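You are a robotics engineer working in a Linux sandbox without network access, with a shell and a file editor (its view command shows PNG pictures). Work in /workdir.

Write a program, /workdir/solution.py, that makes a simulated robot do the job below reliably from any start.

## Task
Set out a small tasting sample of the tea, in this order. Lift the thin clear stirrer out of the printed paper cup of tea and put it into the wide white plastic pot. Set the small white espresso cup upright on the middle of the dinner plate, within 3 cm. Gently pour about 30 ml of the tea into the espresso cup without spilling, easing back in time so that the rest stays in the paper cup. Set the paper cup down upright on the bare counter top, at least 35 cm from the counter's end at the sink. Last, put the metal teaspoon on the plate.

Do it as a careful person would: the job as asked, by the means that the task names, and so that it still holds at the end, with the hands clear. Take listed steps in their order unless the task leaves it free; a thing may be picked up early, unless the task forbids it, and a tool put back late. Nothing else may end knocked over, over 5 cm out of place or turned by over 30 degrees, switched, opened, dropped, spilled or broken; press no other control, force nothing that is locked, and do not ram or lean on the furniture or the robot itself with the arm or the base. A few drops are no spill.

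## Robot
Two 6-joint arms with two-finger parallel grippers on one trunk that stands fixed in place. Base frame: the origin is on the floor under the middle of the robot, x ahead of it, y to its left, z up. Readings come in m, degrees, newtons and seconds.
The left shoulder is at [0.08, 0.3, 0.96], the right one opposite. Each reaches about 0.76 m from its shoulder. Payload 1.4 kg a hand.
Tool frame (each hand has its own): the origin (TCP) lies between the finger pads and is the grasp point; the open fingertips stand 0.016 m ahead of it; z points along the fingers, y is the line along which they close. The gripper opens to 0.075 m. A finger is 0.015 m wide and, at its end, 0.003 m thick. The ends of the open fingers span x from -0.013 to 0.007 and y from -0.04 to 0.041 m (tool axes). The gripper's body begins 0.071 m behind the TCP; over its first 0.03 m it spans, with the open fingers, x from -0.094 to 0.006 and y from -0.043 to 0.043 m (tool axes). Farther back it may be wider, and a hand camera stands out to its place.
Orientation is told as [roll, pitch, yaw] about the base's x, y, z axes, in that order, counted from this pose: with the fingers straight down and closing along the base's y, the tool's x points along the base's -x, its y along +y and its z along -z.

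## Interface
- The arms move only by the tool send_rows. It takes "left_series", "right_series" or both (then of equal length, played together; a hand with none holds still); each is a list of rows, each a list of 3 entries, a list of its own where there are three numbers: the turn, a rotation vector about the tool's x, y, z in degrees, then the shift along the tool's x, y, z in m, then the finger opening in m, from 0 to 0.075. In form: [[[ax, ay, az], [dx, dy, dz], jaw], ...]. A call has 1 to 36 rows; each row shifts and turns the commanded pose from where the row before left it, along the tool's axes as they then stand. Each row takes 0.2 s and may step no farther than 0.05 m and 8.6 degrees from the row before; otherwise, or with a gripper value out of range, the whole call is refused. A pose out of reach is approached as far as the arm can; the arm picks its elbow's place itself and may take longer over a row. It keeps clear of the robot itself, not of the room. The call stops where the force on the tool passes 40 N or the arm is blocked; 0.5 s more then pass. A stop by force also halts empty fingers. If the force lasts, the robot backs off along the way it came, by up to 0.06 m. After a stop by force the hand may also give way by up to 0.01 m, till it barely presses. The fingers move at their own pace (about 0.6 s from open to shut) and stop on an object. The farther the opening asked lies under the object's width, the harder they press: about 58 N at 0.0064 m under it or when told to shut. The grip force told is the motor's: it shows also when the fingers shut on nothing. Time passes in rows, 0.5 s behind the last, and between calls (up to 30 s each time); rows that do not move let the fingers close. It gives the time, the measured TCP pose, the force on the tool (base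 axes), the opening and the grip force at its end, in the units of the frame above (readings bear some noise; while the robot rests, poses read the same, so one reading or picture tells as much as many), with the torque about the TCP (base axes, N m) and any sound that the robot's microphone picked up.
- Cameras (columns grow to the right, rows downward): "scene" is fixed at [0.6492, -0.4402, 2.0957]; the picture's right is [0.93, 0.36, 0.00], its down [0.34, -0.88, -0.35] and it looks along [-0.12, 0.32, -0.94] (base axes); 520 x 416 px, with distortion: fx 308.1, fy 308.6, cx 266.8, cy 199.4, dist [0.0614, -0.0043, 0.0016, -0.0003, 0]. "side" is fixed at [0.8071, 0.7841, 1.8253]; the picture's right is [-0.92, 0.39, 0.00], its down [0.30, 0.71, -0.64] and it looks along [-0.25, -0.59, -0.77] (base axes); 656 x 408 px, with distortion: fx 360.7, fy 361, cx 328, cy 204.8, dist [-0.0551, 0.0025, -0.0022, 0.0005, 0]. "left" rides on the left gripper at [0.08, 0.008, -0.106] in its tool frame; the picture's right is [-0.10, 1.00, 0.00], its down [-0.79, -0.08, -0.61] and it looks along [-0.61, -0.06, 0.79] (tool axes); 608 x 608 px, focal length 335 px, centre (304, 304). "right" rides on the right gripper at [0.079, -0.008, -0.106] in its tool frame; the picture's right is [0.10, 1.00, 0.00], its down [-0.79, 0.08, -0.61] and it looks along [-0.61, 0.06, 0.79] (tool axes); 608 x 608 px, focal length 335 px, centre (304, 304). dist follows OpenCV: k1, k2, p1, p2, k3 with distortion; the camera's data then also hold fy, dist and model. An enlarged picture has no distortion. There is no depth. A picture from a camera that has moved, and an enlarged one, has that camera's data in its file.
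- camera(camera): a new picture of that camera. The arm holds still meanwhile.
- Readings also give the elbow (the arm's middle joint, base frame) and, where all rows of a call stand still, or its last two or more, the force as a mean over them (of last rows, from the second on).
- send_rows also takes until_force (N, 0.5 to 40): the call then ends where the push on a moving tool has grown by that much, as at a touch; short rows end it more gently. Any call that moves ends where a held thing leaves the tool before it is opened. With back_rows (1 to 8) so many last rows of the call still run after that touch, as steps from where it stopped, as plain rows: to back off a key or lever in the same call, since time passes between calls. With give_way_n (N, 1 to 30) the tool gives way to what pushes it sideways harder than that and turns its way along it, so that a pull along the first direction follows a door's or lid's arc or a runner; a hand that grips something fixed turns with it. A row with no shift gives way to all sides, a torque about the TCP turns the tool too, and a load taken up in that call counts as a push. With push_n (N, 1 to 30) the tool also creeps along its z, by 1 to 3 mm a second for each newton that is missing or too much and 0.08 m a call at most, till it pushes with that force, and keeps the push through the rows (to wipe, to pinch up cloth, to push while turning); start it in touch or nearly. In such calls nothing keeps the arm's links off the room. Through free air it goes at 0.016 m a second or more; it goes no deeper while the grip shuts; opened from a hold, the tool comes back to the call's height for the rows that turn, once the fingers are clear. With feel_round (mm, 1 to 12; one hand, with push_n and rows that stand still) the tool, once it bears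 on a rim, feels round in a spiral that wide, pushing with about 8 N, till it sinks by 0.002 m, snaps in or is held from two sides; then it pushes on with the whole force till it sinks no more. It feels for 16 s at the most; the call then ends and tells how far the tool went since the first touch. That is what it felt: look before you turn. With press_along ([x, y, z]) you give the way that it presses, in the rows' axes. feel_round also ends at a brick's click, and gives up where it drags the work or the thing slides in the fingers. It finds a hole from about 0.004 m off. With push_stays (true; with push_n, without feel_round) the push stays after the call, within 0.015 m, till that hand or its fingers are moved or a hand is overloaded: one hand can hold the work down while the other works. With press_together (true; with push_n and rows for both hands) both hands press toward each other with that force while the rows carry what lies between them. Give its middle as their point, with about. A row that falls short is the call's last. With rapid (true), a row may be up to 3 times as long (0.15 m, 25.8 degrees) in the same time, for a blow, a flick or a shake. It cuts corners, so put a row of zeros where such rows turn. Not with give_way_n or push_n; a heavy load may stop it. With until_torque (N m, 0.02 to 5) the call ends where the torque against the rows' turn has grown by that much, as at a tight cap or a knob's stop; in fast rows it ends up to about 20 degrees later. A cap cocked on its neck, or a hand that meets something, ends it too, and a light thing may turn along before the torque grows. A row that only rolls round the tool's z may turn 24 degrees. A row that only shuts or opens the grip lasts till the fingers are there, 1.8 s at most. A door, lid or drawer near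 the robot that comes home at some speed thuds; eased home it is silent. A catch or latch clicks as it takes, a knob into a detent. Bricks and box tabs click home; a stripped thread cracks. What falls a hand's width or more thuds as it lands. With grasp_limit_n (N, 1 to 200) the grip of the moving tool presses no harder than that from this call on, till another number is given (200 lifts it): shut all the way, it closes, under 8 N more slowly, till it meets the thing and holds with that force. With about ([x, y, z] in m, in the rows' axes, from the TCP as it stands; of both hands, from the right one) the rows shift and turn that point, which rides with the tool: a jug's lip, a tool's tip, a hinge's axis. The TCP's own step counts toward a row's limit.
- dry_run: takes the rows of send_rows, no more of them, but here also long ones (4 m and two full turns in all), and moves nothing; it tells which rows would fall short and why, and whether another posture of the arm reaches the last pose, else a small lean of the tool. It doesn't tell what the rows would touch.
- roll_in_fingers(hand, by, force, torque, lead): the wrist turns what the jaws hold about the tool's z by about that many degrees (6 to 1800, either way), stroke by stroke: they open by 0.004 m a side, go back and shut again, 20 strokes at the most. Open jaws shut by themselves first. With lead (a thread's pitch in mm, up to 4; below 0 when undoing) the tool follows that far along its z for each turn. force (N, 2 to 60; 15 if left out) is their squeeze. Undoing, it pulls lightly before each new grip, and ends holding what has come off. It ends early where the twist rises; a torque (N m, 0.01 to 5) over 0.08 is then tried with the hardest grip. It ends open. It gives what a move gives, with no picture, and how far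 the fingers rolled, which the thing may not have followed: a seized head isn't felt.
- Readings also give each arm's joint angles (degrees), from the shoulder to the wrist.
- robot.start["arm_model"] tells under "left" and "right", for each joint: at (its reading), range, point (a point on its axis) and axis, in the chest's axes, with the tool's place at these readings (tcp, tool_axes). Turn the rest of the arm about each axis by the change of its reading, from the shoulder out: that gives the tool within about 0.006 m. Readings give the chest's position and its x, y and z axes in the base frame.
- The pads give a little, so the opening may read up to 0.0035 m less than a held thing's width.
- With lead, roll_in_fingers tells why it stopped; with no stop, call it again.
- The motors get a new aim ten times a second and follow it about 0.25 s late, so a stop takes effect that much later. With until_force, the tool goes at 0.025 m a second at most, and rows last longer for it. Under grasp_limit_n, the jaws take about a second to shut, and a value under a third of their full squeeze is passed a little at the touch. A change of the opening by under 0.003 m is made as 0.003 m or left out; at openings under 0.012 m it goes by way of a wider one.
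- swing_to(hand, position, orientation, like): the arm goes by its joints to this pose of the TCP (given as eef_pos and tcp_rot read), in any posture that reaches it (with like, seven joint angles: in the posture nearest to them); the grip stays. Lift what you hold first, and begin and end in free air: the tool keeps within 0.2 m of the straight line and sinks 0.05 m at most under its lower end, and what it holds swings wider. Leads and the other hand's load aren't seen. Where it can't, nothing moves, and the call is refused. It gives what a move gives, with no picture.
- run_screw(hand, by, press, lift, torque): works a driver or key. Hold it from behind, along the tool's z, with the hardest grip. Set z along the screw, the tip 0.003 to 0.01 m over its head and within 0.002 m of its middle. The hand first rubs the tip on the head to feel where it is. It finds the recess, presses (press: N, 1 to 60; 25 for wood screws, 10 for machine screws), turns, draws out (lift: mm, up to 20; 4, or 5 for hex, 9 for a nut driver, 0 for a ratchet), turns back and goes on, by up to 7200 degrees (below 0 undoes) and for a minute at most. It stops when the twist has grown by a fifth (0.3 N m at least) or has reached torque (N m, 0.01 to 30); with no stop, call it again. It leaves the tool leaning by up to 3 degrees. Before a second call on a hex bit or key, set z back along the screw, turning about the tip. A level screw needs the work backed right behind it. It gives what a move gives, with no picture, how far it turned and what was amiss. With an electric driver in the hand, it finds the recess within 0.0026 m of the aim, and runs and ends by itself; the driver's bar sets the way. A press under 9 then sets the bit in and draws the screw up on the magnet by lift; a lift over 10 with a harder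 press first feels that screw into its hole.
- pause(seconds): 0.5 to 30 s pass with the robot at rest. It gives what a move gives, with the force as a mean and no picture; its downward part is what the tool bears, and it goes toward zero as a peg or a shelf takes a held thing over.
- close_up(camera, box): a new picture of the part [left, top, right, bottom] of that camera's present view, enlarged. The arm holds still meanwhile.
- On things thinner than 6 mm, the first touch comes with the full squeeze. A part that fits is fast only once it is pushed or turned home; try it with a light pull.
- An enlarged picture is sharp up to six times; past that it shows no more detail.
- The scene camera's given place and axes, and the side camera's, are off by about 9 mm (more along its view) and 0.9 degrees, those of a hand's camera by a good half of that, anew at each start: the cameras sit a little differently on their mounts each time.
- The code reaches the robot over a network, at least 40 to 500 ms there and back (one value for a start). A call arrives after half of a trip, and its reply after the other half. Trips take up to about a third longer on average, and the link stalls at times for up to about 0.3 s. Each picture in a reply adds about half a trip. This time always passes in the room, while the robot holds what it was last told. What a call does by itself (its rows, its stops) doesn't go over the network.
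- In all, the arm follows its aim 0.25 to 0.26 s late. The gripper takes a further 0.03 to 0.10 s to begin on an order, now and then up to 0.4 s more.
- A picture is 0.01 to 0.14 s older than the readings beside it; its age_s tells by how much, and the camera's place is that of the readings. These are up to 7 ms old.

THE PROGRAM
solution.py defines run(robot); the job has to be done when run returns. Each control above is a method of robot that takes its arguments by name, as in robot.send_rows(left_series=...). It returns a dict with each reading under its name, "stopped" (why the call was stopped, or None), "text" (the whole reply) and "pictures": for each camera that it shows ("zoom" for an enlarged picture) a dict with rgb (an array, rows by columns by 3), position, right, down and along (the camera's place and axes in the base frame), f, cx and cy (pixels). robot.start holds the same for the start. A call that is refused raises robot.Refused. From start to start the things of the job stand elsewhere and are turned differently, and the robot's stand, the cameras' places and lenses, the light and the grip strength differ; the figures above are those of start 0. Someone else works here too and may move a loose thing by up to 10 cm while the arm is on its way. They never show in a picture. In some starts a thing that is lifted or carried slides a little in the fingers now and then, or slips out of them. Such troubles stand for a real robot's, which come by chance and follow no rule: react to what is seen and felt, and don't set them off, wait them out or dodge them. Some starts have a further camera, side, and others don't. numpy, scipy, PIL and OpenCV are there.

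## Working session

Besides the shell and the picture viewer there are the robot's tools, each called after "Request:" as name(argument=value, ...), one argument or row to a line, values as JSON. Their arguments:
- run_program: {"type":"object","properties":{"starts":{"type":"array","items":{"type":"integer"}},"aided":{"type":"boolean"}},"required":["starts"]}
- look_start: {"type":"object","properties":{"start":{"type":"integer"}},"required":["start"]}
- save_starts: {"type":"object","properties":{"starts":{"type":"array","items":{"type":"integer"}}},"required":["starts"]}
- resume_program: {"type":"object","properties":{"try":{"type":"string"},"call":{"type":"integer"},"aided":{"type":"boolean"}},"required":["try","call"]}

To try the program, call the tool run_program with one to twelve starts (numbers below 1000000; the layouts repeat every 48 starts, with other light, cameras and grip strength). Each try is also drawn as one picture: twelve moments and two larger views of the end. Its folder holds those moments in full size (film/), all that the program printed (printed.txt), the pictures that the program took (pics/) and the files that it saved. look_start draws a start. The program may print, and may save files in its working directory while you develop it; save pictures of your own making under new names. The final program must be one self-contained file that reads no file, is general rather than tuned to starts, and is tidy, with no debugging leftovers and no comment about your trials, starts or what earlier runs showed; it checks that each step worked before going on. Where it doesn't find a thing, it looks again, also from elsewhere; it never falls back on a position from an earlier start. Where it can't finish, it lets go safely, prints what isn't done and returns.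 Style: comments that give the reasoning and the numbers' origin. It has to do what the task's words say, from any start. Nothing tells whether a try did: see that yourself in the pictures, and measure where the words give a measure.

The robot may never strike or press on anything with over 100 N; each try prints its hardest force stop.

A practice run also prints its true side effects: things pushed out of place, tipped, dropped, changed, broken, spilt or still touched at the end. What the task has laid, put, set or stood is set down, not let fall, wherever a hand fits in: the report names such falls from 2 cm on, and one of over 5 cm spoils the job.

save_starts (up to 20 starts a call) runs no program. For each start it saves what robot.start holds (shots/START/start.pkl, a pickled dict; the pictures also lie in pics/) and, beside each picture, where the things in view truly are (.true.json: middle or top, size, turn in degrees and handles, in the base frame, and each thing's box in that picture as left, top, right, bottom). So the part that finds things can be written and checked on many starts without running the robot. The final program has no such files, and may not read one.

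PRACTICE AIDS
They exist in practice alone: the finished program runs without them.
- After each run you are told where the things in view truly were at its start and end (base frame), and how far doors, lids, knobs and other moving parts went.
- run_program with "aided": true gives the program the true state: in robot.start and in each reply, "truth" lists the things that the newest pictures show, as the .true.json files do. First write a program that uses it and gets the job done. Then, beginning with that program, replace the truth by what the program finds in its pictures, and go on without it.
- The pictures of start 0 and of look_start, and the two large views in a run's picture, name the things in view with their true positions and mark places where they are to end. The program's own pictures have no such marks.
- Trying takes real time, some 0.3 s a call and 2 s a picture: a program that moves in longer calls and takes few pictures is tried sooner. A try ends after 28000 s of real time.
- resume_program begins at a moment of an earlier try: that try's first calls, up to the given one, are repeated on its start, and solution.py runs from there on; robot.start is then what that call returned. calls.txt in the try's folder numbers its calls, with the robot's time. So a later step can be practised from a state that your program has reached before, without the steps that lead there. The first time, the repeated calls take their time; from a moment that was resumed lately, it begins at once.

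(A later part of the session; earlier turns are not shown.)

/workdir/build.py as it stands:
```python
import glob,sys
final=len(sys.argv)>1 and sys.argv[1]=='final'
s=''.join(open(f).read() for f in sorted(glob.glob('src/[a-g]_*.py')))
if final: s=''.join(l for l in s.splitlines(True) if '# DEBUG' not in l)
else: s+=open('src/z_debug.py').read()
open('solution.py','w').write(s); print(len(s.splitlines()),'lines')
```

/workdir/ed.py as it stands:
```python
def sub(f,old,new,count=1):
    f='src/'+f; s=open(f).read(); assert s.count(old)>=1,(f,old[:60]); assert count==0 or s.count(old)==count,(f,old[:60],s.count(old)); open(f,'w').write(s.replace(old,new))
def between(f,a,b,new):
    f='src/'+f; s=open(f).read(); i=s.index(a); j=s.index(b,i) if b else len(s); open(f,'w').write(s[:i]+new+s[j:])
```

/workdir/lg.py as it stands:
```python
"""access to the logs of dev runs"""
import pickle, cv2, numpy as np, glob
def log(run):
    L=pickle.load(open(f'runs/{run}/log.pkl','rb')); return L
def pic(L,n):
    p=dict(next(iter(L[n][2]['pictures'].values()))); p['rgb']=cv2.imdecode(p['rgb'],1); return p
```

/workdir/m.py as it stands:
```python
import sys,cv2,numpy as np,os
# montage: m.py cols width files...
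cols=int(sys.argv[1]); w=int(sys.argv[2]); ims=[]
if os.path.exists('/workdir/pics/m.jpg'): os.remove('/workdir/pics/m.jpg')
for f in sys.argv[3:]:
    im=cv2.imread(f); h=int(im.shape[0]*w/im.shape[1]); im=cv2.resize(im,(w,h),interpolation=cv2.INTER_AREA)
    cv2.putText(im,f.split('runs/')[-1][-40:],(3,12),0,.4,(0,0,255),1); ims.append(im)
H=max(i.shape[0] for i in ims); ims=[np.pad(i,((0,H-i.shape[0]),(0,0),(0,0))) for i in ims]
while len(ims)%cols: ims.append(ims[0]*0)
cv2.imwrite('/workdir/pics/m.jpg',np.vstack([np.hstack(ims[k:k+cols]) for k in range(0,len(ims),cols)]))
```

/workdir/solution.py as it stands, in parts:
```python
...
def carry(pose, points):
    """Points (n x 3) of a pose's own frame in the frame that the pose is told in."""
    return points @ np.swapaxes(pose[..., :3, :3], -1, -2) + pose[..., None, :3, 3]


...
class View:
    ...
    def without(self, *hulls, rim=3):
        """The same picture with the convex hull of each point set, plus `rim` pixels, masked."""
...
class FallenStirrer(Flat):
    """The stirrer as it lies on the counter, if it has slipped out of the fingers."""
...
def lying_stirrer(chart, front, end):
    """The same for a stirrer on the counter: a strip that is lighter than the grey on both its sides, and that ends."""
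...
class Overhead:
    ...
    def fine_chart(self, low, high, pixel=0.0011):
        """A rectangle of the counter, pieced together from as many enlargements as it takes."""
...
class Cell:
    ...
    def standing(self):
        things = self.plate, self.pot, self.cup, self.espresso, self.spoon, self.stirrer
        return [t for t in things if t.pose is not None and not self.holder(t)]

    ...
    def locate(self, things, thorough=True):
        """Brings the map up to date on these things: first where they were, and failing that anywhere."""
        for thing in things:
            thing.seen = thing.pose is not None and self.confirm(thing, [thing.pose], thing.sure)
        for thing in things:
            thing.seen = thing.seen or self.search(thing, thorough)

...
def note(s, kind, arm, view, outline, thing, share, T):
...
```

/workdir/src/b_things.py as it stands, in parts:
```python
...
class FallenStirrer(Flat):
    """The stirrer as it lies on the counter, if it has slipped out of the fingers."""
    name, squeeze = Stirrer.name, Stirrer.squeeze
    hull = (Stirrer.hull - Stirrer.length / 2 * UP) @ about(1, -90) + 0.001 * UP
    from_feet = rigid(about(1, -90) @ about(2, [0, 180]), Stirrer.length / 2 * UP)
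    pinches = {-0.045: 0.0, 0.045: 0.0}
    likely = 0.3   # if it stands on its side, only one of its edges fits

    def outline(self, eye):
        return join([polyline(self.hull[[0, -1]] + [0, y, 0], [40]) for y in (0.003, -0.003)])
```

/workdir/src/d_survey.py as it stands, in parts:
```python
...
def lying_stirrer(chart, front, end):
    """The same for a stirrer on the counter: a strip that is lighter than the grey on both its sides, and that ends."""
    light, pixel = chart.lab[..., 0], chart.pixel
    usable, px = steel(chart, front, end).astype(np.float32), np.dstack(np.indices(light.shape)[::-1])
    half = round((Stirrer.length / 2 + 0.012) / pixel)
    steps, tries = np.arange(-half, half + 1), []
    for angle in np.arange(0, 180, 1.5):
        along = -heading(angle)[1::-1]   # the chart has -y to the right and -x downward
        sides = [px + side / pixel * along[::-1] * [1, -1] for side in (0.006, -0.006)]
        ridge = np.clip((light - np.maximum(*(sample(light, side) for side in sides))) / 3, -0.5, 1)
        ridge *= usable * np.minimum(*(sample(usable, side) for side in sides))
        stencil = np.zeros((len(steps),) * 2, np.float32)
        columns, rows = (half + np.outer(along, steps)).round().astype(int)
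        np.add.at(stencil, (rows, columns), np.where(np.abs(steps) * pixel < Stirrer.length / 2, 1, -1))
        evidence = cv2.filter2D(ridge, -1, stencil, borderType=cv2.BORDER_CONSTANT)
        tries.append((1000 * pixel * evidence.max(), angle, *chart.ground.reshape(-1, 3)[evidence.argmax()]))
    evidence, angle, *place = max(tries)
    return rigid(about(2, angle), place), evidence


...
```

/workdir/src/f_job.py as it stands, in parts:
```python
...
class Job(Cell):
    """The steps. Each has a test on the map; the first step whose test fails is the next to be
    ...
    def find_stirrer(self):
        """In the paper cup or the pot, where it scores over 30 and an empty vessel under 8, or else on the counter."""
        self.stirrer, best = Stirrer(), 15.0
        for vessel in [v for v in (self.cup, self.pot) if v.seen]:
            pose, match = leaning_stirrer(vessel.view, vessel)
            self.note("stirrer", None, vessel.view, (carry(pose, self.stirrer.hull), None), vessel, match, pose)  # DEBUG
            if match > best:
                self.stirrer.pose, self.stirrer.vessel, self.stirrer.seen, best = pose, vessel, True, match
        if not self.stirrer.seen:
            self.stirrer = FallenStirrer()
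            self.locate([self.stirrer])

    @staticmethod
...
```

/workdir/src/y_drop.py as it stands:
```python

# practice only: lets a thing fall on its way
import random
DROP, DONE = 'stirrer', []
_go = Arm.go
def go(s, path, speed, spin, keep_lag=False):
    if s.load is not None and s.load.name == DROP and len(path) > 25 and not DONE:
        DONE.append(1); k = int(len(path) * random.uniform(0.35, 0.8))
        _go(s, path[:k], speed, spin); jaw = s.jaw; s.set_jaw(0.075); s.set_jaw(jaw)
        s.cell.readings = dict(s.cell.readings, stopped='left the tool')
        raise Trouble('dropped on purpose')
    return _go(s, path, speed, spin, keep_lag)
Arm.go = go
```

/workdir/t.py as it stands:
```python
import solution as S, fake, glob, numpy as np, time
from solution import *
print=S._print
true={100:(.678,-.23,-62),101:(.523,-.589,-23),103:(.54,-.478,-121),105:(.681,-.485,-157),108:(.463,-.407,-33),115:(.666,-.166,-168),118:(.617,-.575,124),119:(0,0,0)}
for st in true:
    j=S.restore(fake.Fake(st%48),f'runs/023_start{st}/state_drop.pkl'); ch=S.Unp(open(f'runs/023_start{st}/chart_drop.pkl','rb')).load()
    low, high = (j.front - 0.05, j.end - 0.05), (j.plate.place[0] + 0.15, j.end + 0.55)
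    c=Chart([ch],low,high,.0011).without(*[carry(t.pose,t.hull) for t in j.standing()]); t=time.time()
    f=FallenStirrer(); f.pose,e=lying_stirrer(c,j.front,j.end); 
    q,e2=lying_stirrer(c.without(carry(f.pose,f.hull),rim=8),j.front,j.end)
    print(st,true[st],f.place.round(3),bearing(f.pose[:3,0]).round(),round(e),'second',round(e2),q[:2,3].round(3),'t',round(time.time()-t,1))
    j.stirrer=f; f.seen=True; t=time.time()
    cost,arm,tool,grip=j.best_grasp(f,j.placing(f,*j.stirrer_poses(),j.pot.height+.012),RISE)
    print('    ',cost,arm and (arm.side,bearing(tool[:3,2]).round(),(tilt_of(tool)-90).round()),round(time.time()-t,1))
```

```bash
cd /workdir && python - <<'E'
from ed import *
sub('d_survey.py','''for side in sides))) / 3, -0.5, 1)''','''for side in sides))) - 1.5, -1, 1)''')
sub('d_survey.py','Stirrer.length / 2, 1, -1))','Stirrer.length / 2, 1, -0.5))')
sub('b_things.py','pinches = {-0.045: 0.0, 0.045: 0.0}','pinches = {-0.048: 0.0, -0.03: 0.3, 0.03: 0.3, 0.048: 0.0}')
E
python build.py && python t.py
```

```text
1980 lines
100 (0.678, -0.23, -62) [ 0.664 -0.218  0.85 ] 27.0 128 second 22 [ 0.629 -0.114] t 7.4
     1.4499121178591108 ('right', np.float64(27.0), np.float64(52.0)) 0.4
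101 (0.523, -0.589, -23) [ 0.519 -0.578  0.85 ] 66.0 121 second 29 [ 0.512 -0.543] t 6.4
     3.1168540401121576 ('right', np.float64(-84.0), np.float64(60.0)) 0.8
103 (0.54, -0.478, -121) [ 0.537 -0.482  0.85 ] 148.0 92 second 64 [ 0.371 -0.598] t 6.5
     0.32747374367984544 ('right', np.float64(-32.0), np.float64(60.0)) 1.0
105 (0.681, -0.485, -157) [ 0.681 -0.484  0.85 ] 115.0 127 second 27 [ 0.545 -0.474] t 6.4
     1.5911651918505898 ('right', np.float64(-50.0), np.float64(40.0)) 0.1
108 (0.463, -0.407, -33) [ 0.439 -0.402  0.85 ] 57.0 126 second 21 [ 0.438 -0.601] t 5.9
     1.0843931902944721 ('right', np.float64(-108.0), np.float64(70.0)) 2.4
115 (0.666, -0.166, -168) [ 0.672 -0.16   0.85 ] 101.0 127 second 31 [ 0.53  -0.115] t 6.4
     inf None 0.0
118 (0.617, -0.575, 124) [ 0.61  -0.533  0.85 ] 34.0 128 second 27 [ 0.546 -0.537] t 7.4
     1.5591765999572966 ('right', np.float64(19.0), np.float64(40.0)) 0.2
119 (0, 0, 0) [ 0.589 -0.497  0.85 ] 141.0 57 second 34 [ 0.499 -0.437] t 6.6
     inf None 0.0
```

```bash
cd /workdir && python - <<'E'
from ed import *
sub('f_job.py','''            self.stirrer = FallenStirrer()
            self.locate([self.stirrer])
''','''            chart = self.overhead.fine_chart((self.front, self.end), (self.front + 0.5, self.end + 0.55))
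            chart = chart.without(*[carry(thing.pose, thing.hull) for thing in self.standing()])
            pose, match = lying_stirrer(chart, self.front + 0.01, self.end + 0.01)   # the edges gleam like it
            self.note("stirrer", None, chart, (carry(pose, FallenStirrer.hull), None), self.stirrer, match, pose)  # DEBUG
            if match > 45:   # of its 115 mm, vessels may hide half; crumbs score up to 35
                self.stirrer = FallenStirrer()
                self.stirrer.pose, self.stirrer.seen = pose, True
''')
E
python build.py && cat src/y_drop.py >> solution.py && cat >> solution.py <<'E'
def stop(s): raise ValueError('end of test')
Job.move_espresso = stop
E
python -c "import solution"
```

```text
1985 lines
```

Request:
run_program(
  starts=[100,101,103,105,108,118],
  aided=true,
)

```text
start 100: the program ran to its end; ended at 110 s after 121 calls; force stops 0; side effects: none; picture: runs/024_start100/film.png
truly, at the start (base frame, m): drink stirrer middle [0.659, -0.105, 0.907], turned -92.0 degrees; deli pot middle [0.785, -0.22, 0.881], turned 73.0 degrees; espresso cup middle [0.469, 0.066, 0.878], turned 108.0 degrees; dinner plate middle [0.769, 0.191, 0.862], turned 104.0 degrees; paper cup middle [0.65, -0.098, 0.894], turned -90.0 degrees; cooled counter top top [0.81, 0.95, 0.85], turned -90.0 degrees; teaspoon middle [0.441, -0.24, 0.857], turned 59.0 degrees; cooled counter defrost button middle [0.422, -0.141, 0.678], slid to -0.0 (shut 0.0, open 0.004); cooled counter standby button middle [0.422, -0.141, 0.663], slid to -0.0 (shut 0.0, open 0.004); ham pack middle [0.53, 0.55, 0.855], turned -90.0 degrees; deep steel pan middle [0.692, -0.518, 0.94], turned -1.0 degrees
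truly, at the end (base frame, m): drink stirrer middle [0.666, -0.262, 0.851], turned -22.0 degrees; deli pot middle [0.785, -0.22, 0.881], turned 73.0 degrees; espresso cup middle [0.469, 0.066, 0.878], turned 108.0 degrees; dinner plate middle [0.769, 0.191, 0.862], turned 104.0 degrees; paper cup middle [0.65, -0.098, 0.894], turned -90.0 degrees; cooled counter top top [0.81, 0.95, 0.85], turned -90.0 degrees; teaspoon middle [0.441, -0.24, 0.857], turned 59.0 degrees; ham pack middle [0.53, 0.55, 0.855], turned -90.0 degrees
truly, parts that move: cooled counter defrost button slides from 0 (shut) to 4 (open) mm: -0 at the start, -0 to -0 on the way, -0 at the end; cooled counter standby button slides from 0 (shut) to 4 (open) mm: -0 at the start, -0 to -0 on the way, -0 at the end
While trying to put the stirrer into the pot: dropped on purpose.
While trying to put the stirrer into the pot: neither arm can reach the stirrer and take it on.
While trying to put the stirrer into the pot: neither arm can reach the stirrer and take it on.
While trying to put the stirrer into the pot: neither arm can reach the stirrer and take it on.
While trying to put the stirrer into the pot: neither arm can reach the stirrer and take it on.
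While trying to put the stirrer into the pot: neither arm can reach the stirrer and take it on.
While trying to put the stirrer into the pot: neither arm can reach the stirrer and take it on.
While trying to put the stirrer into the pot: neither arm can reach the stirrer and take it on.
Giving up: eight attempts to put the stirrer into the pot have failed.
Not done: put the stirrer into the pot.
Not done: set the espresso cup on the plate.
Not done: pour the sample.
Not done: set the paper cup down.
Not done: put the teaspoon on the plate.

start 101: the program ran to its end; ended at 102 s after 79 calls; force stops 0; side effects: none; picture: runs/024_start101/film.png
truly, at the start (base frame, m): drink stirrer middle [0.559, -0.455, 0.907], turned -92.0 degrees; deli pot middle [0.718, -0.57, 0.881], turned 91.0 degrees; espresso cup middle [0.415, -0.265, 0.878], turned 23.0 degrees; dinner plate middle [0.666, -0.152, 0.862], turned 6.0 degrees; paper cup middle [0.55, -0.448, 0.894], turned -90.0 degrees; cooled counter top top [0.71, 0.6, 0.85], turned -90.0 degrees; teaspoon middle [0.377, -0.579, 0.857], turned 113.0 degrees; ham pack middle [0.43, 0.2, 0.855], turned -90.0 degrees; mince portion middle [0.66, 0.32, 0.889], turned 56.0 degrees; cooled counter defrost button middle [0.322, -0.491, 0.678], slid to -0.0 (shut 0.0, open 0.004); cooled counter standby button middle [0.322, -0.491, 0.663], slid to -0.0 (shut 0.0, open 0.004); mince portion middle [0.66, 0.42, 0.889], turned 67.0 degrees; prep board middle [0.71, 0.42, 0.859], turned -88.0 degrees; mince portion middle [0.66, 0.52, 0.889], turned -174.0 degrees; mince portion middle [0.76, 0.42, 0.889], turned -101.0 degrees; mince portion middle [0.76, 0.52, 0.889], turned 175.0 degrees
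truly, at the end (base frame, m): deli pot middle [0.718, -0.57, 0.881], turned 91.0 degrees; espresso cup middle [0.415, -0.265, 0.878], turned 23.0 degrees; dinner plate middle [0.666, -0.152, 0.862], turned 6.0 degrees; paper cup middle [0.545, -0.447, 0.894], turned -93.0 degrees; cooled counter top top [0.71, 0.6, 0.85], turned -90.0 degrees; teaspoon middle [0.377, -0.579, 0.857], turned 113.0 degrees
truly, parts that move: cooled counter defrost button slides from 0 (shut) to 4 (open) mm: -0 at the start, -0 to -0 on the way, -0 at the end; cooled counter standby button slides from 0 (shut) to 4 (open) mm: -0 at the start, -0 to -0 on the way, -0 at the end
While trying to put the stirrer into the pot: dropped on purpose.
Traceback (most recent call last):
  File "solution.py", line 1979, in run
    try: _run(robot)
         ~~~~^^^^^^^
  File "solution.py", line 1896, in run
    job.work()
    ~~~~~~~~^^
  File "solution.py", line 1528, in work
    action()
    ~~~~~~^^
  File "solution.py", line 1999, in stop
    def stop(s): raise ValueError('end of test')
                 ^^^^^^^^^^^^^^^^^^^^^^^^^^^^^^^
ValueError: end of test

start 103: the program ran to its end; ended at 149 s after 100 calls; force stops 0; side effects: none; picture: runs/024_start103/film.png
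truly, at the start (base frame, m): drink stirrer middle [0.559, -0.405, 0.907], turned -92.0 degrees; deli pot middle [0.637, -0.561, 0.881], turned 175.0 degrees; espresso cup middle [0.429, -0.218, 0.878], turned -169.0 degrees; dinner plate middle [0.637, -0.156, 0.862], turned 0.0 degrees; paper cup middle [0.55, -0.398, 0.894], turned -90.0 degrees; cooled counter top top [0.71, 0.65, 0.85], turned -90.0 degrees; teaspoon middle [0.368, -0.428, 0.857], turned 7.0 degrees; ham pack middle [0.43, 0.25, 0.855], turned -90.0 degrees; mince portion middle [0.66, 0.37, 0.889], turned 56.0 degrees; cooled counter defrost button middle [0.322, -0.441, 0.678], slid to -0.0 (shut 0.0, open 0.004); cooled counter standby button middle [0.322, -0.441, 0.663], slid to -0.0 (shut 0.0, open 0.004); mince portion middle [0.66, 0.47, 0.889], turned 67.0 degrees; prep board middle [0.71, 0.47, 0.859], turned -88.0 degrees; mince portion middle [0.66, 0.57, 0.889], turned -174.0 degrees; mince portion middle [0.76, 0.47, 0.889], turned -101.0 degrees; deep steel pan middle [0.592, -0.818, 0.94], turned -1.0 degrees
truly, at the end (base frame, m): drink stirrer middle [0.627, -0.555, 0.892], turned -20.0 degrees; deli pot middle [0.638, -0.563, 0.881], turned 175.0 degrees; espresso cup middle [0.429, -0.218, 0.878], turned -169.0 degrees; dinner plate middle [0.637, -0.156, 0.862], turned 0.0 degrees; paper cup middle [0.55, -0.398, 0.894], turned -90.0 degrees; cooled counter top top [0.71, 0.65, 0.85], turned -90.0 degrees; teaspoon middle [0.368, -0.428, 0.857], turned 7.0 degrees
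truly, parts that move: cooled counter defrost button slides from 0 (shut) to 4 (open) mm: -0 at the start, -0 to -0 on the way, -0 at the end; cooled counter standby button slides from 0 (shut) to 4 (open) mm: -0 at the start, -0 to -0 on the way, -0 at the end; burger press ram slides from 0 (shut) to 97 (open) mm: -0 at the start, -0 to -0 on the way, -0 at the end
While trying to put the stirrer into the pot: dropped on purpose.
While trying to put the stirrer into the pot: the stirrer has slipped out of the fingers.
Traceback (most recent call last):
  File "solution.py", line 1979, in run
    try: _run(robot)
         ~~~~^^^^^^^
  File "solution.py", line 1896, in run
    job.work()
    ~~~~~~~~^^
  File "solution.py", line 1528, in work
    action()
    ~~~~~~^^
  File "solution.py", line 1999, in stop
    def stop(s): raise ValueError('end of test')
                 ^^^^^^^^^^^^^^^^^^^^^^^^^^^^^^^
ValueError: end of test

start 105: the program ran to its end; ended at 122 s after 119 calls; force stops 0; side effects: none; picture: runs/024_start105/film.png
truly, at the start (base frame, m): drink stirrer middle [0.559, -0.455, 0.907], turned -92.0 degrees; deli pot middle [0.735, -0.478, 0.881], turned 175.0 degrees; espresso cup middle [0.403, -0.206, 0.878], turned -171.0 degrees; dinner plate middle [0.63, -0.185, 0.862], turned -67.0 degrees; paper cup middle [0.55, -0.448, 0.894], turned -90.0 degrees; cooled counter top top [0.71, 0.6, 0.85], turned -90.0 degrees; teaspoon middle [0.55, -0.566, 0.857], turned -118.0 degrees; ham pack middle [0.43, 0.2, 0.855], turned -90.0 degrees; cooled counter defrost button middle [0.322, -0.491, 0.678], slid to -0.0 (shut 0.0, open 0.004); mince portion middle [0.66, 0.32, 0.889], turned 56.0 degrees; cooled counter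 standby button middle [0.322, -0.491, 0.663], slid to -0.0 (shut 0.0, open 0.004); mince portion middle [0.66, 0.42, 0.889], turned 67.0 degrees; prep board middle [0.71, 0.42, 0.859], turned -88.0 degrees; mince portion middle [0.66, 0.52, 0.889], turned -174.0 degrees; mince portion middle [0.76, 0.42, 0.889], turned -101.0 degrees; mince portion middle [0.76, 0.52, 0.889], turned 175.0 degrees
truly, at the end (base frame, m): drink stirrer middle [0.665, -0.437, 0.851], turned -9.0 degrees; deli pot middle [0.735, -0.478, 0.881], turned 175.0 degrees; espresso cup middle [0.403, -0.206, 0.878], turned -171.0 degrees; dinner plate middle [0.63, -0.185, 0.862], turned -67.0 degrees; paper cup middle [0.55, -0.448, 0.894], turned -90.0 degrees; cooled counter top top [0.71, 0.6, 0.85], turned -90.0 degrees; teaspoon middle [0.55, -0.566, 0.857], turned -118.0 degrees
truly, parts that move: cooled counter defrost button slides from 0 (shut) to 4 (open) mm: -0 at the start, -0 to -0 on the way, -0 at the end; cooled counter standby button slides from 0 (shut) to 4 (open) mm: -0 at the start, -0 to -0 on the way, -0 at the end
While trying to put the stirrer into the pot: dropped on purpose.
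While trying to put the stirrer into the pot: neither arm can reach the stirrer and take it on.
While trying to put the stirrer into the pot: neither arm can reach the stirrer and take it on.
While trying to put the stirrer into the pot: neither arm can reach the stirrer and take it on.
While trying to put the stirrer into the pot: neither arm can reach the stirrer and take it on.
While trying to put the stirrer into the pot: neither arm can reach the stirrer and take it on.
While trying to put the stirrer into the pot: neither arm can reach the stirrer and take it on.
While trying to put the stirrer into the pot: neither arm can reach the stirrer and take it on.
Giving up: eight attempts to put the stirrer into the pot have failed.
Not done: put the stirrer into the pot.
Not done: set the espresso cup on the plate.
Not done: pour the sample.
Not done: set the paper cup down.
Not done: put the teaspoon on the plate.

start 108: the program ran to its end; ended at 145 s after 138 calls; force stops 0; side effects: none; picture: runs/024_start108/film.png
truly, at the start (base frame, m): drink stirrer middle [0.559, -0.405, 0.907], turned -92.0 degrees; deli pot middle [0.711, -0.426, 0.881], turned -29.0 degrees; espresso cup middle [0.426, -0.224, 0.878], turned -60.0 degrees; dinner plate middle [0.652, -0.159, 0.862], turned 93.0 degrees; paper cup middle [0.55, -0.398, 0.894], turned -90.0 degrees; cooled counter top top [0.71, 0.65, 0.85], turned -90.0 degrees; teaspoon middle [0.376, -0.497, 0.857], turned -75.0 degrees; ham pack middle [0.43, 0.25, 0.855], turned -90.0 degrees; mince portion middle [0.66, 0.37, 0.889], turned 56.0 degrees; cooled counter defrost button middle [0.322, -0.441, 0.678], slid to -0.0 (shut 0.0, open 0.004); cooled counter standby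 button middle [0.322, -0.441, 0.663], slid to -0.0 (shut 0.0, open 0.004); mince portion middle [0.66, 0.47, 0.889], turned 67.0 degrees; prep board middle [0.71, 0.47, 0.859], turned -88.0 degrees; mince portion middle [0.66, 0.57, 0.889], turned -174.0 degrees; mince portion middle [0.76, 0.47, 0.889], turned -101.0 degrees; deep steel pan middle [0.592, -0.818, 0.94], turned -1.0 degrees
truly, at the end (base frame, m): drink stirrer middle [0.698, -0.429, 0.891], turned -104.0 degrees; deli pot middle [0.712, -0.429, 0.881], turned -30.0 degrees; espresso cup middle [0.426, -0.224, 0.878], turned -60.0 degrees; dinner plate middle [0.652, -0.159, 0.862], turned 93.0 degrees; paper cup middle [0.547, -0.398, 0.894], turned -92.0 degrees; cooled counter top top [0.71, 0.65, 0.85], turned -90.0 degrees; teaspoon middle [0.376, -0.497, 0.857], turned -75.0 degrees
truly, parts that move: cooled counter defrost button slides from 0 (shut) to 4 (open) mm: -0 at the start, -0 to -0 on the way, -0 at the end; cooled counter standby button slides from 0 (shut) to 4 (open) mm: -0 at the start, -0 to -0 on the way, -0 at the end; burger press ram slides from 0 (shut) to 97 (open) mm: -0 at the start, -0 to -0 on the way, -0 at the end
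While trying to put the stirrer into the pot: dropped on purpose.
While trying to put the stirrer into the pot: the stirrer is nowhere to be seen.
While trying to put the stirrer into the pot: the stirrer is nowhere to be seen.
While trying to put the stirrer into the pot: the stirrer is nowhere to be seen.
While trying to put the stirrer into the pot: the stirrer is nowhere to be seen.
While trying to put the stirrer into the pot: the stirrer is nowhere to be seen.
While trying to put the stirrer into the pot: the stirrer is nowhere to be seen.
Giving up: eight attempts to put the stirrer into the pot have failed.
Not done: put the stirrer into the pot.
Not done: set the espresso cup on the plate.
Not done: pour the sample.
Not done: set the paper cup down.
Not done: put the teaspoon on the plate.

start 118: the program ran to its end; ended at 123 s after 120 calls; force stops 0; side effects: none; picture: runs/024_start118/film.png
truly, at the start (base frame, m): deli pot middle [0.657, -0.658, 0.881], turned -95.0 degrees; espresso cup middle [0.406, -0.259, 0.878], turned -6.0 degrees; dinner plate middle [0.702, -0.286, 0.862], turned 9.0 degrees; paper cup middle [0.55, -0.498, 0.894], turned -90.0 degrees; cooled counter top top [0.71, 0.55, 0.85], turned -90.0 degrees; teaspoon middle [0.384, -0.572, 0.857], turned -6.0 degrees; ham pack middle [0.43, 0.15, 0.855], turned -90.0 degrees; cooled counter defrost button middle [0.322, -0.541, 0.678], slid to -0.0 (shut 0.0, open 0.004); mince portion middle [0.66, 0.27, 0.889], turned 56.0 degrees; cooled counter standby button middle [0.322, -0.541, 0.663], slid to -0.0 (shut 0.0, open 0.004); mince portion middle [0.66, 0.37, 0.889], turned 67.0 degrees; mince portion middle [0.66, 0.47, 0.889], turned -174.0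 degrees; prep board middle [0.71, 0.37, 0.859], turned -88.0 degrees; mince portion middle [0.76, 0.37, 0.889], turned -101.0 degrees; mince portion middle [0.76, 0.47, 0.889], turned 175.0 degrees
truly, at the end (base frame, m): drink stirrer middle [0.639, -0.468, 0.851], turned 146.0 degrees; deli pot middle [0.657, -0.658, 0.881], turned -95.0 degrees; espresso cup middle [0.406, -0.259, 0.878], turned -6.0 degrees; dinner plate middle [0.702, -0.286, 0.862], turned 9.0 degrees; paper cup middle [0.549, -0.498, 0.894], turned -90.0 degrees; cooled counter top top [0.71, 0.55, 0.85], turned -90.0 degrees; teaspoon middle [0.384, -0.572, 0.857], turned -6.0 degrees
truly, parts that move: cooled counter defrost button slides from 0 (shut) to 4 (open) mm: -0 at the start, -0 to -0 on the way, -0 at the end; cooled counter standby button slides from 0 (shut) to 4 (open) mm: -0 at the start, -0 to -0 on the way, -0 at the end
While trying to put the stirrer into the pot: dropped on purpose.
While trying to put the stirrer into the pot: neither arm can reach the stirrer and take it on.
While trying to put the stirrer into the pot: neither arm can reach the stirrer and take it on.
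While trying to put the stirrer into the pot: neither arm can reach the stirrer and take it on.
While trying to put the stirrer into the pot: neither arm can reach the stirrer and take it on.
While trying to put the stirrer into the pot: neither arm can reach the stirrer and take it on.
While trying to put the stirrer into the pot: neither arm can reach the stirrer and take it on.
While trying to put the stirrer into the pot: neither arm can reach the stirrer and take it on.
Giving up: eight attempts to put the stirrer into the pot have failed.
Not done: put the stirrer into the pot.
Not done: set the espresso cup on the plate.
Not done: pour the sample.
Not done: set the paper cup down.
Not done: put the teaspoon on the plate.
```

```bash
cd /workdir && for s in 101 103 108; do echo == $s; awk '/dropped on/{p=1} p' runs/024_start$s/trace.txt | grep -v "examine\|peak" | cut -c1-200 | head -44; done; ls runs/024_start108/dbg*stirrer_plastic*
```

```text
== 101
While trying to put the stirrer into the pot: dropped on purpose.
39 t=53.0 r 1 [ 0.5933 -0.4882  1.0736] [-58.4, -58.0, 43.2] F [1.9, -0.2, -0.2] w 0.0249 0.1 
40 t=56.6 r 15 [ 0.175  -0.6094  1.0872] [0.9, -26.8, -71.5] F [1.5, 0.2, -1.1] w 0.075 0.0  miss [2. 1. 7.]
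  46 stirrer in paper cup -3.52 lean 153.0 15.0
  46 stirrer in plastic pot -2.84 lean 125.0 25.0
  50 stirrer in stirrer 106.49 lean 0.0 0.0
  map tea None sample 0.0 handle 22.0 front/end 0.310 -0.635 real 210
  plan stirrer right 2.23 az -57.0 pitch 60.0
51 t=66.7 r 12 [ 0.5222 -0.4901  0.9735] [0.8, -30.8, -58.7] F [-12.1, 2.4, -4.5] w 0.0342 0.1  miss [1. 0. 6.]
  52 sight stirrer ok {'stirrer': 0.93, 'plastic': 0.79, 'paper': 0.88} z 1.6 change [ 1.7 -3.1 -1.6] [-0.1 -0.1 -0.1] off [-6. 10.  2.]
53 t=69.1 r 7 [ 0.546  -0.5248  0.9147] [1.7, -30.8, -58.4] F [-11.9, 5.9, -2.3] w 0.0342 0.0  miss [ 3. -1.  7.]
  54 sight stirrer ok {'stirrer': 0.94, 'plastic': 0.73, 'paper': 0.89} z 0.7 change [ 1.3  1.4 -0.4] [ 0.1 -0.1  0.2] off [-5. 11.  1.]
55 t=70.6 r 3 [ 0.5465 -0.5272  0.9099] [0.8, -30.6, -58.9] F [-12.4, 3.9, -1.6] w 0.0342 0.1  miss [ 4. -3.  3.]
56 t=72.0 r 3 [ 0.5386 -0.5202  0.9001] [-0.5, -28.2, -57.1] F [4.4, -2.4, 0.6] w 0.0342 0.0  miss [-4.  4. -7.]
57 t=74.0 r 7 [ 0.5517 -0.535   0.874 ] [1.1, -30.8, -58.8] F [3.3, -0.9, 1.0] w 0.0342 0.2  miss [ 3. -3.  7.]
58 t=75.2 r 3 [ 0.5539 -0.5368  0.8711] [1.3, -31.5, -59.0] F [1.0, -0.2, 1.2] w 0.0342 0.0  miss [ 2. -2.  1.]
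59 t=76.4 r 3 [ 0.555  -0.5381  0.8685] [1.6, -31.7, -59.2] F [-1.9, 0.9, 1.6] w 0.0342 0.1  miss [ 1. -1.  1.]
60 t=77.6 r 3 [ 0.555  -0.5382  0.8684] [1.6, -31.8, -59.2] F [0.9, -0.3, 5.0] w 0.0342 0.3  miss [-0. -0.  4.]
61 t=80.7 r 1 [ 0.5574 -0.5418  0.8678] [1.9, -33.1, -59.6] F [-2.4, 2.1, 2.0] w 0.0051 18.4 
62 t=82.5 r 6 [ 0.5611 -0.5431  0.9101] [2.9, -33.7, -60.0] F [-4.5, 2.4, -3.4] w 0.0051 17.9  miss [ 4. -1.  2.]
63 t=86.2 r 15 [ 0.5459 -0.556   1.0151] [62.0, 37.4, -88.9] F [3.4, -4.3, 0.0] w 0.0051 18.5  miss [ 1. -1.  6.]
  64 sight plastic pot ok {'plastic': 0.97, 'paper': 0.93} z 2.0 change [-3.6 -2.2 -2.7] [-0.2  0.3 -0.3] off [-9. 10. -2.]
65 t=88.4 r 6 [ 0.6529 -0.5384  1.0078] [62.5, 37.4, -88.6] F [-11.8, 8.5, -0.5] w 0.0051 18.3  miss [-1. -1.  8.]
66 t=89.6 r 3 [ 0.6544 -0.5367  1.0011] [60.8, 38.3, -89.5] F [-4.4, 2.3, 0.6] w 0.0051 18.3  miss [1. 1. 2.]
67 t=92.0 r 9 [ 0.6653 -0.5359  0.934 ] [61.9, 37.5, -89.0] F [1.3, -0.8, 1.2] w 0.0051 18.5  miss [ 2. -0.  8.]
68 t=93.2 r 3 [ 0.6627 -0.5363  0.9275] [61.5, 38.4, -89.0] F [0.8, -1.0, 0.9] w 0.0051 18.6  miss [-1. -1.  1.]
69 t=94.2 r 1 [ 0.6623 -0.5362  0.9257] [61.3, 38.5, -89.1] F [0.3, 1.2, 2.2] w 0.0219 0.0 
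70 t=96.0 r 6 [ 0.6531 -0.5376  0.9704] [62.4, 37.7, -88.3] F [6.1, -4.8, -1.5] w 0.0219 0.2  miss [1. 0. 5.]
71 t=97.4 r 4 [ 0.6423 -0.538   1.0052] [63.5, 36.9, -87.3] F [2.0, -0.2, -1.8] w 0.0219 0.2  miss [-1.  1.  5.]
72 t=101.2 r 16 [ 0.1726 -0.6138  1.0856] [0.4, -26.8, -71.3] F [2.8, -5.5, 4.4] w 0.0747 0.1  miss [-0. -4.  6.]
  78 stirrer in paper cup -3.56 lean 148.0 15.0
  78 stirrer in plastic pot 44.71 lean 132.0 53.0
  map tea None sample 0.0 handle 22.0 front/end 0.310 -0.635 real 332
Traceback (most recent call last):
  File "solution.py", line 1979, in run
    try: _run(robot)
         ~~~~^^^^^^^
  File "solution.py", line 1896, in run
    job.work()
    ~~~~~~~~^^
  File "solution.py", line 1528, in work
    action()
    ~~~~~~^^
  File "solution.py", line 1999, in stop
== 103
While trying to put the stirrer into the pot: dropped on purpose.
37 t=57.7 r 1 [ 0.5265 -0.434   1.0669] [-21.1, -62.6, -8.2] F [3.2, 0.3, 0.5] w 0.0252 0.0 
38 t=61.0 r 13 [ 0.1749 -0.6141  1.0839] [0.5, -29.8, -72.3] F [0.6, 0.1, 0.2] w 0.0745 0.0  miss [ 2. -4.  4.]
  44 stirrer in paper cup -5.55 lean -6.0 16.0
  44 stirrer in plastic pot -0.0 lean 91.0 26.0
  48 stirrer in stirrer 116.5 lean 0.0 0.0
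  map tea None sample 0.0 handle -168.0 front/end 0.308 -0.617 real 210
  plan stirrer right 1.11 az -39.0 pitch 60.0
49 t=73.6 r 14 [ 0.5496 -0.4702  0.9758] [3.2, -35.6, -43.5] F [-7.1, 1.5, -2.2] w 0.0357 0.0  miss [ 5. -1.  9.]
  50 sight stirrer ok {'stirrer': 0.94, 'plastic': 0.83, 'paper': 0.91} z 0.7 change [ 0.1 -1.4 -0.4] [-0.1  0.1  0.1] off [-2.  1. -7.]
51 t=76.2 r 7 [ 0.58   -0.4941  0.915 ] [3.4, -35.1, -43.2] F [-8.2, 3.2, 0.0] w 0.0357 0.1  miss [ 5. -0.  8.]
  52 sight stirrer ok {'stirrer': 0.95, 'plastic': 0.73, 'paper': 0.91} z 0.8 change [ 0.5  2.7 -0.1] [0.  0.  0.3] off [-2.  5. -7.]
53 t=78.1 r 3 [ 0.5786 -0.4968  0.9106] [2.7, -34.3, -43.3] F [-2.5, -0.2, 0.2] w 0.0357 0.1  miss [ 3. -3.  3.]
54 t=79.5 r 3 [ 0.5781 -0.4935  0.9104] [2.6, -34.0, -43.4] F [3.0, -1.1, -0.6] w 0.0357 0.2  miss [3. 0. 3.]
55 t=81.8 r 8 [ 0.5865 -0.501   0.8715] [2.7, -34.4, -43.1] F [-8.3, 3.7, -0.4] w 0.0357 0.1  miss [ 4. -1.  4.]
56 t=83.1 r 3 [ 0.5881 -0.5024  0.8689] [2.8, -34.9, -42.9] F [0.1, 0.6, 1.6] w 0.0357 0.0  miss [ 2. -1.  2.]
57 t=84.5 r 3 [ 0.5899 -0.503   0.8677] [3.2, -35.3, -43.2] F [3.9, -0.6, 4.5] w 0.0357 0.3  miss [ 2. -1.  3.]
58 t=87.8 r 1 [ 0.5924 -0.5055  0.8678] [3.4, -36.1, -43.3] F [-1.5, 0.5, 1.0] w 0.005 17.0 
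59 t=89.7 r 6 [ 0.5971 -0.5067  0.9168] [4.1, -37.3, -43.7] F [-1.4, 1.7, -1.5] w 0.005 16.5  miss [ 5. -1.  9.]
60 t=92.8 r 11 [ 0.5656 -0.5212  1.0187] [16.1, -78.6, -46.9] F [-1.4, 1.1, 0.4] w 0.0 41.8 stopped in row 10 (right hand): the held thing left the tool; the commanded pose is now the measured one sto
While trying to put the stirrer into the pot: the stirrer has slipped out of the fingers.
61 t=94.0 r 1 [ 0.5657 -0.5211  1.0188] [16.1, -78.6, -46.9] F [-0.4, 0.1, -0.6] w 0.0221 0.0 
62 t=97.3 r 13 [ 0.1734 -0.6148  1.0838] [0.7, -29.8, -72.9] F [0.4, 1.4, -0.9] w 0.0747 0.1  miss [ 0. -5.  4.]
  68 stirrer in paper cup -5.54 lean -16.0 16.0
  68 stirrer in plastic pot -0.13 lean 91.0 26.0
  72 stirrer in stirrer 117.57 lean 0.0 0.0
  map tea None sample 0.0 handle -168.0 front/end 0.308 -0.617 real 322
  plan stirrer right 0.7 az 2.0 pitch 45.0
73 t=110.0 r 12 [ 0.4486 -0.4882  0.9717] [-2.5, -49.1, 1.0] F [-4.6, 1.6, -2.2] w 0.0343 0.2  miss [ 3. -2.  6.]
  74 sight stirrer ok {'stirrer': 0.53, 'dinner': 0.98, 'plastic': 0.75, 'paper': 0.9} z 1.7 change [-1.4 -4.7  1. ] [-0.2 -0.1 -0.6] off [ 1.  0. -7.]
75 t=112.6 r 7 [ 0.4868 -0.4869  0.9112] [-1.7, -48.9, 0.4] F [-2.0, 0.4, 1.7] w 0.0343 0.0  miss [ 2. -2.  5.]
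  76 sight stirrer ok {'stirrer': 0.52, 'dinner': 0.81, 'plastic': 0.9, 'paper': 0.82} z 0.3 change [ 0.1  0.1 -0.1] [-0.   0.  -0.1] off [ 1.  0. -8.]
77 t=114.4 r 3 [ 0.4867 -0.4869  0.9073] [-1.1, -48.5, 0.7] F [-1.7, 1.8, -0.1] w 0.0343 0.0  miss [ 2. -2.  1.]
78 t=116.8 r 8 [ 0.4979 -0.488   0.872 ] [-1.7, -49.3, 0.8] F [-0.7, -1.0, 2.7] w 0.0343 0.1  miss [ 3. -3.  6.]
79 t=118.1 r 3 [ 0.4995 -0.4886  0.8689] [-2.4, -49.5, 1.1] F [-0.7, 0.2, 2.3] w 0.0343 0.0  miss [ 2. -1.  1.]
80 t=119.4 r 3 [ 0.5019 -0.4897  0.8672] [-2.9, -50.2, 1.4] F [0.2, -1.4, 3.1] w 0.0343 0.4  miss [ 2. -1.  2.]
81 t=120.8 r 3 [ 0.5027 -0.4906  0.867 ] [-3.3, -50.6, 1.6] F [-1.5, -0.2, 3.2] w 0.0343 0.0  miss [ 1. -1.  4.]
82 t=124.0 r 1 [ 0.5045 -0.4904  0.8666] [-3.2, -51.3, 1.6] F [-1.6, 0.6, 2.7] w 0.005 18.0 
83 t=125.9 r 6 [ 0.5067 -0.4928  0.9148] [-4.4, -52.4, 2.4] F [-3.5, 2.5, -2.3] w 0.005 18.5  miss [ 2. -2.  8.]
84 t=130.2 r 17 [ 0.4677 -0.5386  1.0248] [48.0, 17.3, -95.2] F [3.4, -4.9, -0.8] w 0.005 18.2  miss [-1. -1.  6.]
  85 sight plastic pot ok {'plastic': 0.9, 'paper': 0.91} z 0.8 change [ 0.7  1.5 -1.2] [0.1 0.1 0.2] off [ 4.  4. -7.]
86 t=132.7 r 6 [ 0.5792 -0.5418  1.0158] [48.7, 17.1, -95.1] F [-10.5, 8.0, -3.1] w 0.005 18.4  miss [ 1. -2.  7.]
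87 t=134.1 r 3 [ 0.5777 -0.5392  1.0064] [46.9, 18.4, -95.9] F [-4.2, 4.1, -0.7] w 0.005 18.0  miss [-0.  1. -2.]
88 t=136.4 r 8 [ 0.5897 -0.541   0.9441] [48.6, 17.5, -95.3] F [-1.5, 0.9, 1.9] w 0.005 17.9  miss [ 1. -1.  9.]
== 108
While trying to put the stirrer into the pot: dropped on purpose.
37 t=54.8 r 1 [ 0.4958 -0.3835  1.0615] [46.5, -50.0, -87.5] F [0.0, -0.2, -1.0] w 0.0246 0.1 
38 t=58.0 r 13 [ 0.1731 -0.6115  1.0837] [2.4, -25.3, -71.2] F [-1.3, 4.8, -3.9] w 0.0746 0.1  miss [ 0. -1.  4.]
  44 stirrer in paper cup -1.07 lean 147.0 25.0
  44 stirrer in plastic pot 6.96 lean -44.0 25.0
  48 stirrer in stirrer 100.96 lean 0.0 0.0
  map tea None sample 0.0 handle -60.0 front/end 0.293 -0.592 real 204
  plan stirrer right 0.87 az 32.0 pitch 45.0
49 t=70.0 r 16 [ 0.4449 -0.3357  0.9705] [1.7, -46.5, 30.7] F [1.5, -2.0, 2.2] w 0.0356 0.0  miss [2. 0. 4.]
  50 sight stirrer ok {'stirrer': 0.94, 'dinner': 0.9, 'plastic': 0.92, 'paper': 0.85, 'espresso': 0.74} z 1.8 change [ 1.8 -5.1  0.8] [-0.2 -0.2 -0.5] off [-21.   2.   3.]
51 t=72.5 r 7 [ 0.4795 -0.316   0.9096] [2.3, -46.0, 29.9] F [-0.4, -0.1, 1.6] w 0.0356 0.2  miss [ 3. -1.  3.]
  52 sight stirrer ok {'stirrer': 0.93, 'dinner': 0.79, 'paper': 0.75, 'espresso': 0.49} z 0.9 change [0.3 0.9 0.4] [-0.2  0.1  0.1] off [-20.   3.   4.]
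53 t=74.1 r 3 [ 0.4781 -0.3154  0.9072] [3.2, -45.8, 29.5] F [-3.7, 0.7, 0.1] w 0.0356 0.1  miss [ 2. -0.  1.]
54 t=76.4 r 8 [ 0.4874 -0.3104  0.8703] [2.6, -46.3, 29.7] F [-0.8, -1.7, 1.0] w 0.0356 0.1  miss [ 2. -0.  4.]
55 t=77.6 r 3 [ 0.4887 -0.3108  0.868 ] [2.4, -46.4, 29.8] F [-0.5, -0.7, 2.6] w 0.0356 0.1  miss [ 1. -0.  2.]
56 t=78.8 r 3 [ 0.49   -0.3108  0.8677] [2.0, -46.8, 30.1] F [-1.5, -1.1, 5.2] w 0.0356 0.4  miss [ 1. -0.  4.]
57 t=82.2 r 1 [ 0.4909 -0.3087  0.8673] [2.4, -47.6, 30.0] F [-1.3, -0.5, 3.1] w 0.005 18.4 
58 t=84.0 r 6 [ 0.4924 -0.31    0.9112] [0.6, -48.1, 31.2] F [0.6, -0.6, -2.4] w 0.005 17.4  miss [ 2. -1.  4.]
59 t=87.3 r 13 [ 0.5248 -0.3608  1.0284] [-47.4, 18.1, 64.9] F [-0.2, -0.6, 1.9] w 0.005 17.6  miss [1. 1. 8.]
  60 sight plastic pot ok {'plastic': 0.95, 'paper': 0.65} z 1.6 change [-1.   2.9 -2.8] [0.2 0.4 0.3] off [-25.   9.   7.]
61 t=89.5 r 6 [ 0.6203 -0.415   1.0183] [-48.0, 18.3, 64.8] F [-6.4, 0.1, -0.6] w 0.005 17.8  miss [0. 1. 8.]
62 t=90.7 r 3 [ 0.6204 -0.4157  1.0109] [-46.8, 18.2, 64.9] F [-5.5, -0.1, -0.4] w 0.005 17.6  miss [0. 0. 0.]
63 t=93.2 r 9 [ 0.6307 -0.421   0.9445] [-47.9, 18.3, 65.0] F [5.6, 0.0, 2.1] w 0.005 18.5  miss [2. 0. 7.]
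64 t=94.4 r 3 [ 0.6295 -0.4209  0.9397] [-47.7, 18.8, 64.4] F [0.6, -0.6, 1.7] w 0.005 17.8  miss [1. 0. 3.]
65 t=95.4 r 1 [ 0.6289 -0.4216  0.9378] [-47.5, 18.7, 64.2] F [-4.8, 0.1, 0.3] w 0.022 0.1 
66 t=97.3 r 6 [ 0.6203 -0.4147  0.9839] [-48.7, 18.2, 63.6] F [-4.2, -1.4, -2.9] w 0.022 0.0  miss [0. 2. 6.]
67 t=102.1 r 21 [ 0.1729 -0.6089  1.0849] [2.8, -25.5, -72.0] F [3.5, -5.7, 5.5] w 0.075 0.0  miss [0. 1. 5.]
  73 stirrer in paper cup -1.07 lean 147.0 25.0
  73 stirrer in plastic pot 12.39 lean 166.0 53.0
  77 stirrer in stirrer 20.72 lean 0.0 0.0
  map tea None sample 0.0 handle -60.0 front/end 0.293 -0.592 real 342
While trying to put the stirrer into the pot: the stirrer is nowhere to be seen.
  83 stirrer in paper cup -1.07 lean 147.0 25.0
  83 stirrer in plastic pot 13.17 lean 166.0 53.0
  87 stirrer in stirrer 21.01 lean 0.0 0.0
  map tea None sample 0.0 handle -60.0 front/end 0.293 -0.592 real 372
While trying to put the stirrer into the pot: the stirrer is nowhere to be seen.
  93 stirrer in paper cup -1.07 lean 147.0 25.0
  93 stirrer in plastic pot 13.27 lean 166.0 53.0
  97 stirrer in stirrer 20.33 lean 0.0 0.0
  map tea None sample 0.0 handle -60.0 front/end 0.293 -0.592 real 401
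While trying to put the stirrer into the pot: the stirrer is nowhere to be seen.
  103 stirrer in paper cup -1.07 lean 147.0 25.0
  103 stirrer in plastic pot 13.83 lean 166.0 53.0
runs/024_start108/dbg_020_stirrer_plastic.jpg
runs/024_start108/dbg_044_stirrer_plastic.jpg
runs/024_start108/dbg_073_stirrer_plastic.jpg
runs/024_start108/dbg_083_stirrer_plastic.jpg
runs/024_start108/dbg_093_stirrer_plastic.jpg
runs/024_start108/dbg_103_stirrer_plastic.jpg
runs/024_start108/dbg_113_stirrer_plastic.jpg
runs/024_start108/dbg_123_stirrer_plastic.jpg
runs/024_start108/dbg_133_stirrer_plastic.jpg
```

```bash
cd /workdir && cat > t.py <<'E'
import cv2, numpy as np, glob
from lg import *
L=log('024_start108')
for n in (68,69,70,71,72):
    try: p=pic(L,n)
    except Exception as e: continue
    cv2.imwrite('pics/t%d.png'%n,p['rgb'][:,:,::-1])
E
python t.py; ls pics/t*.png; python m.py 2 780 pics/t69.png pics/t70.png runs/024_start108/dbg_073_stirrer_plastic.jpg runs/024_start108/dbg_044_stirrer_plastic.jpg
```

```text
pics/t68.png
pics/t69.png
pics/t70.png
pics/t71.png
pics/t72.png
```

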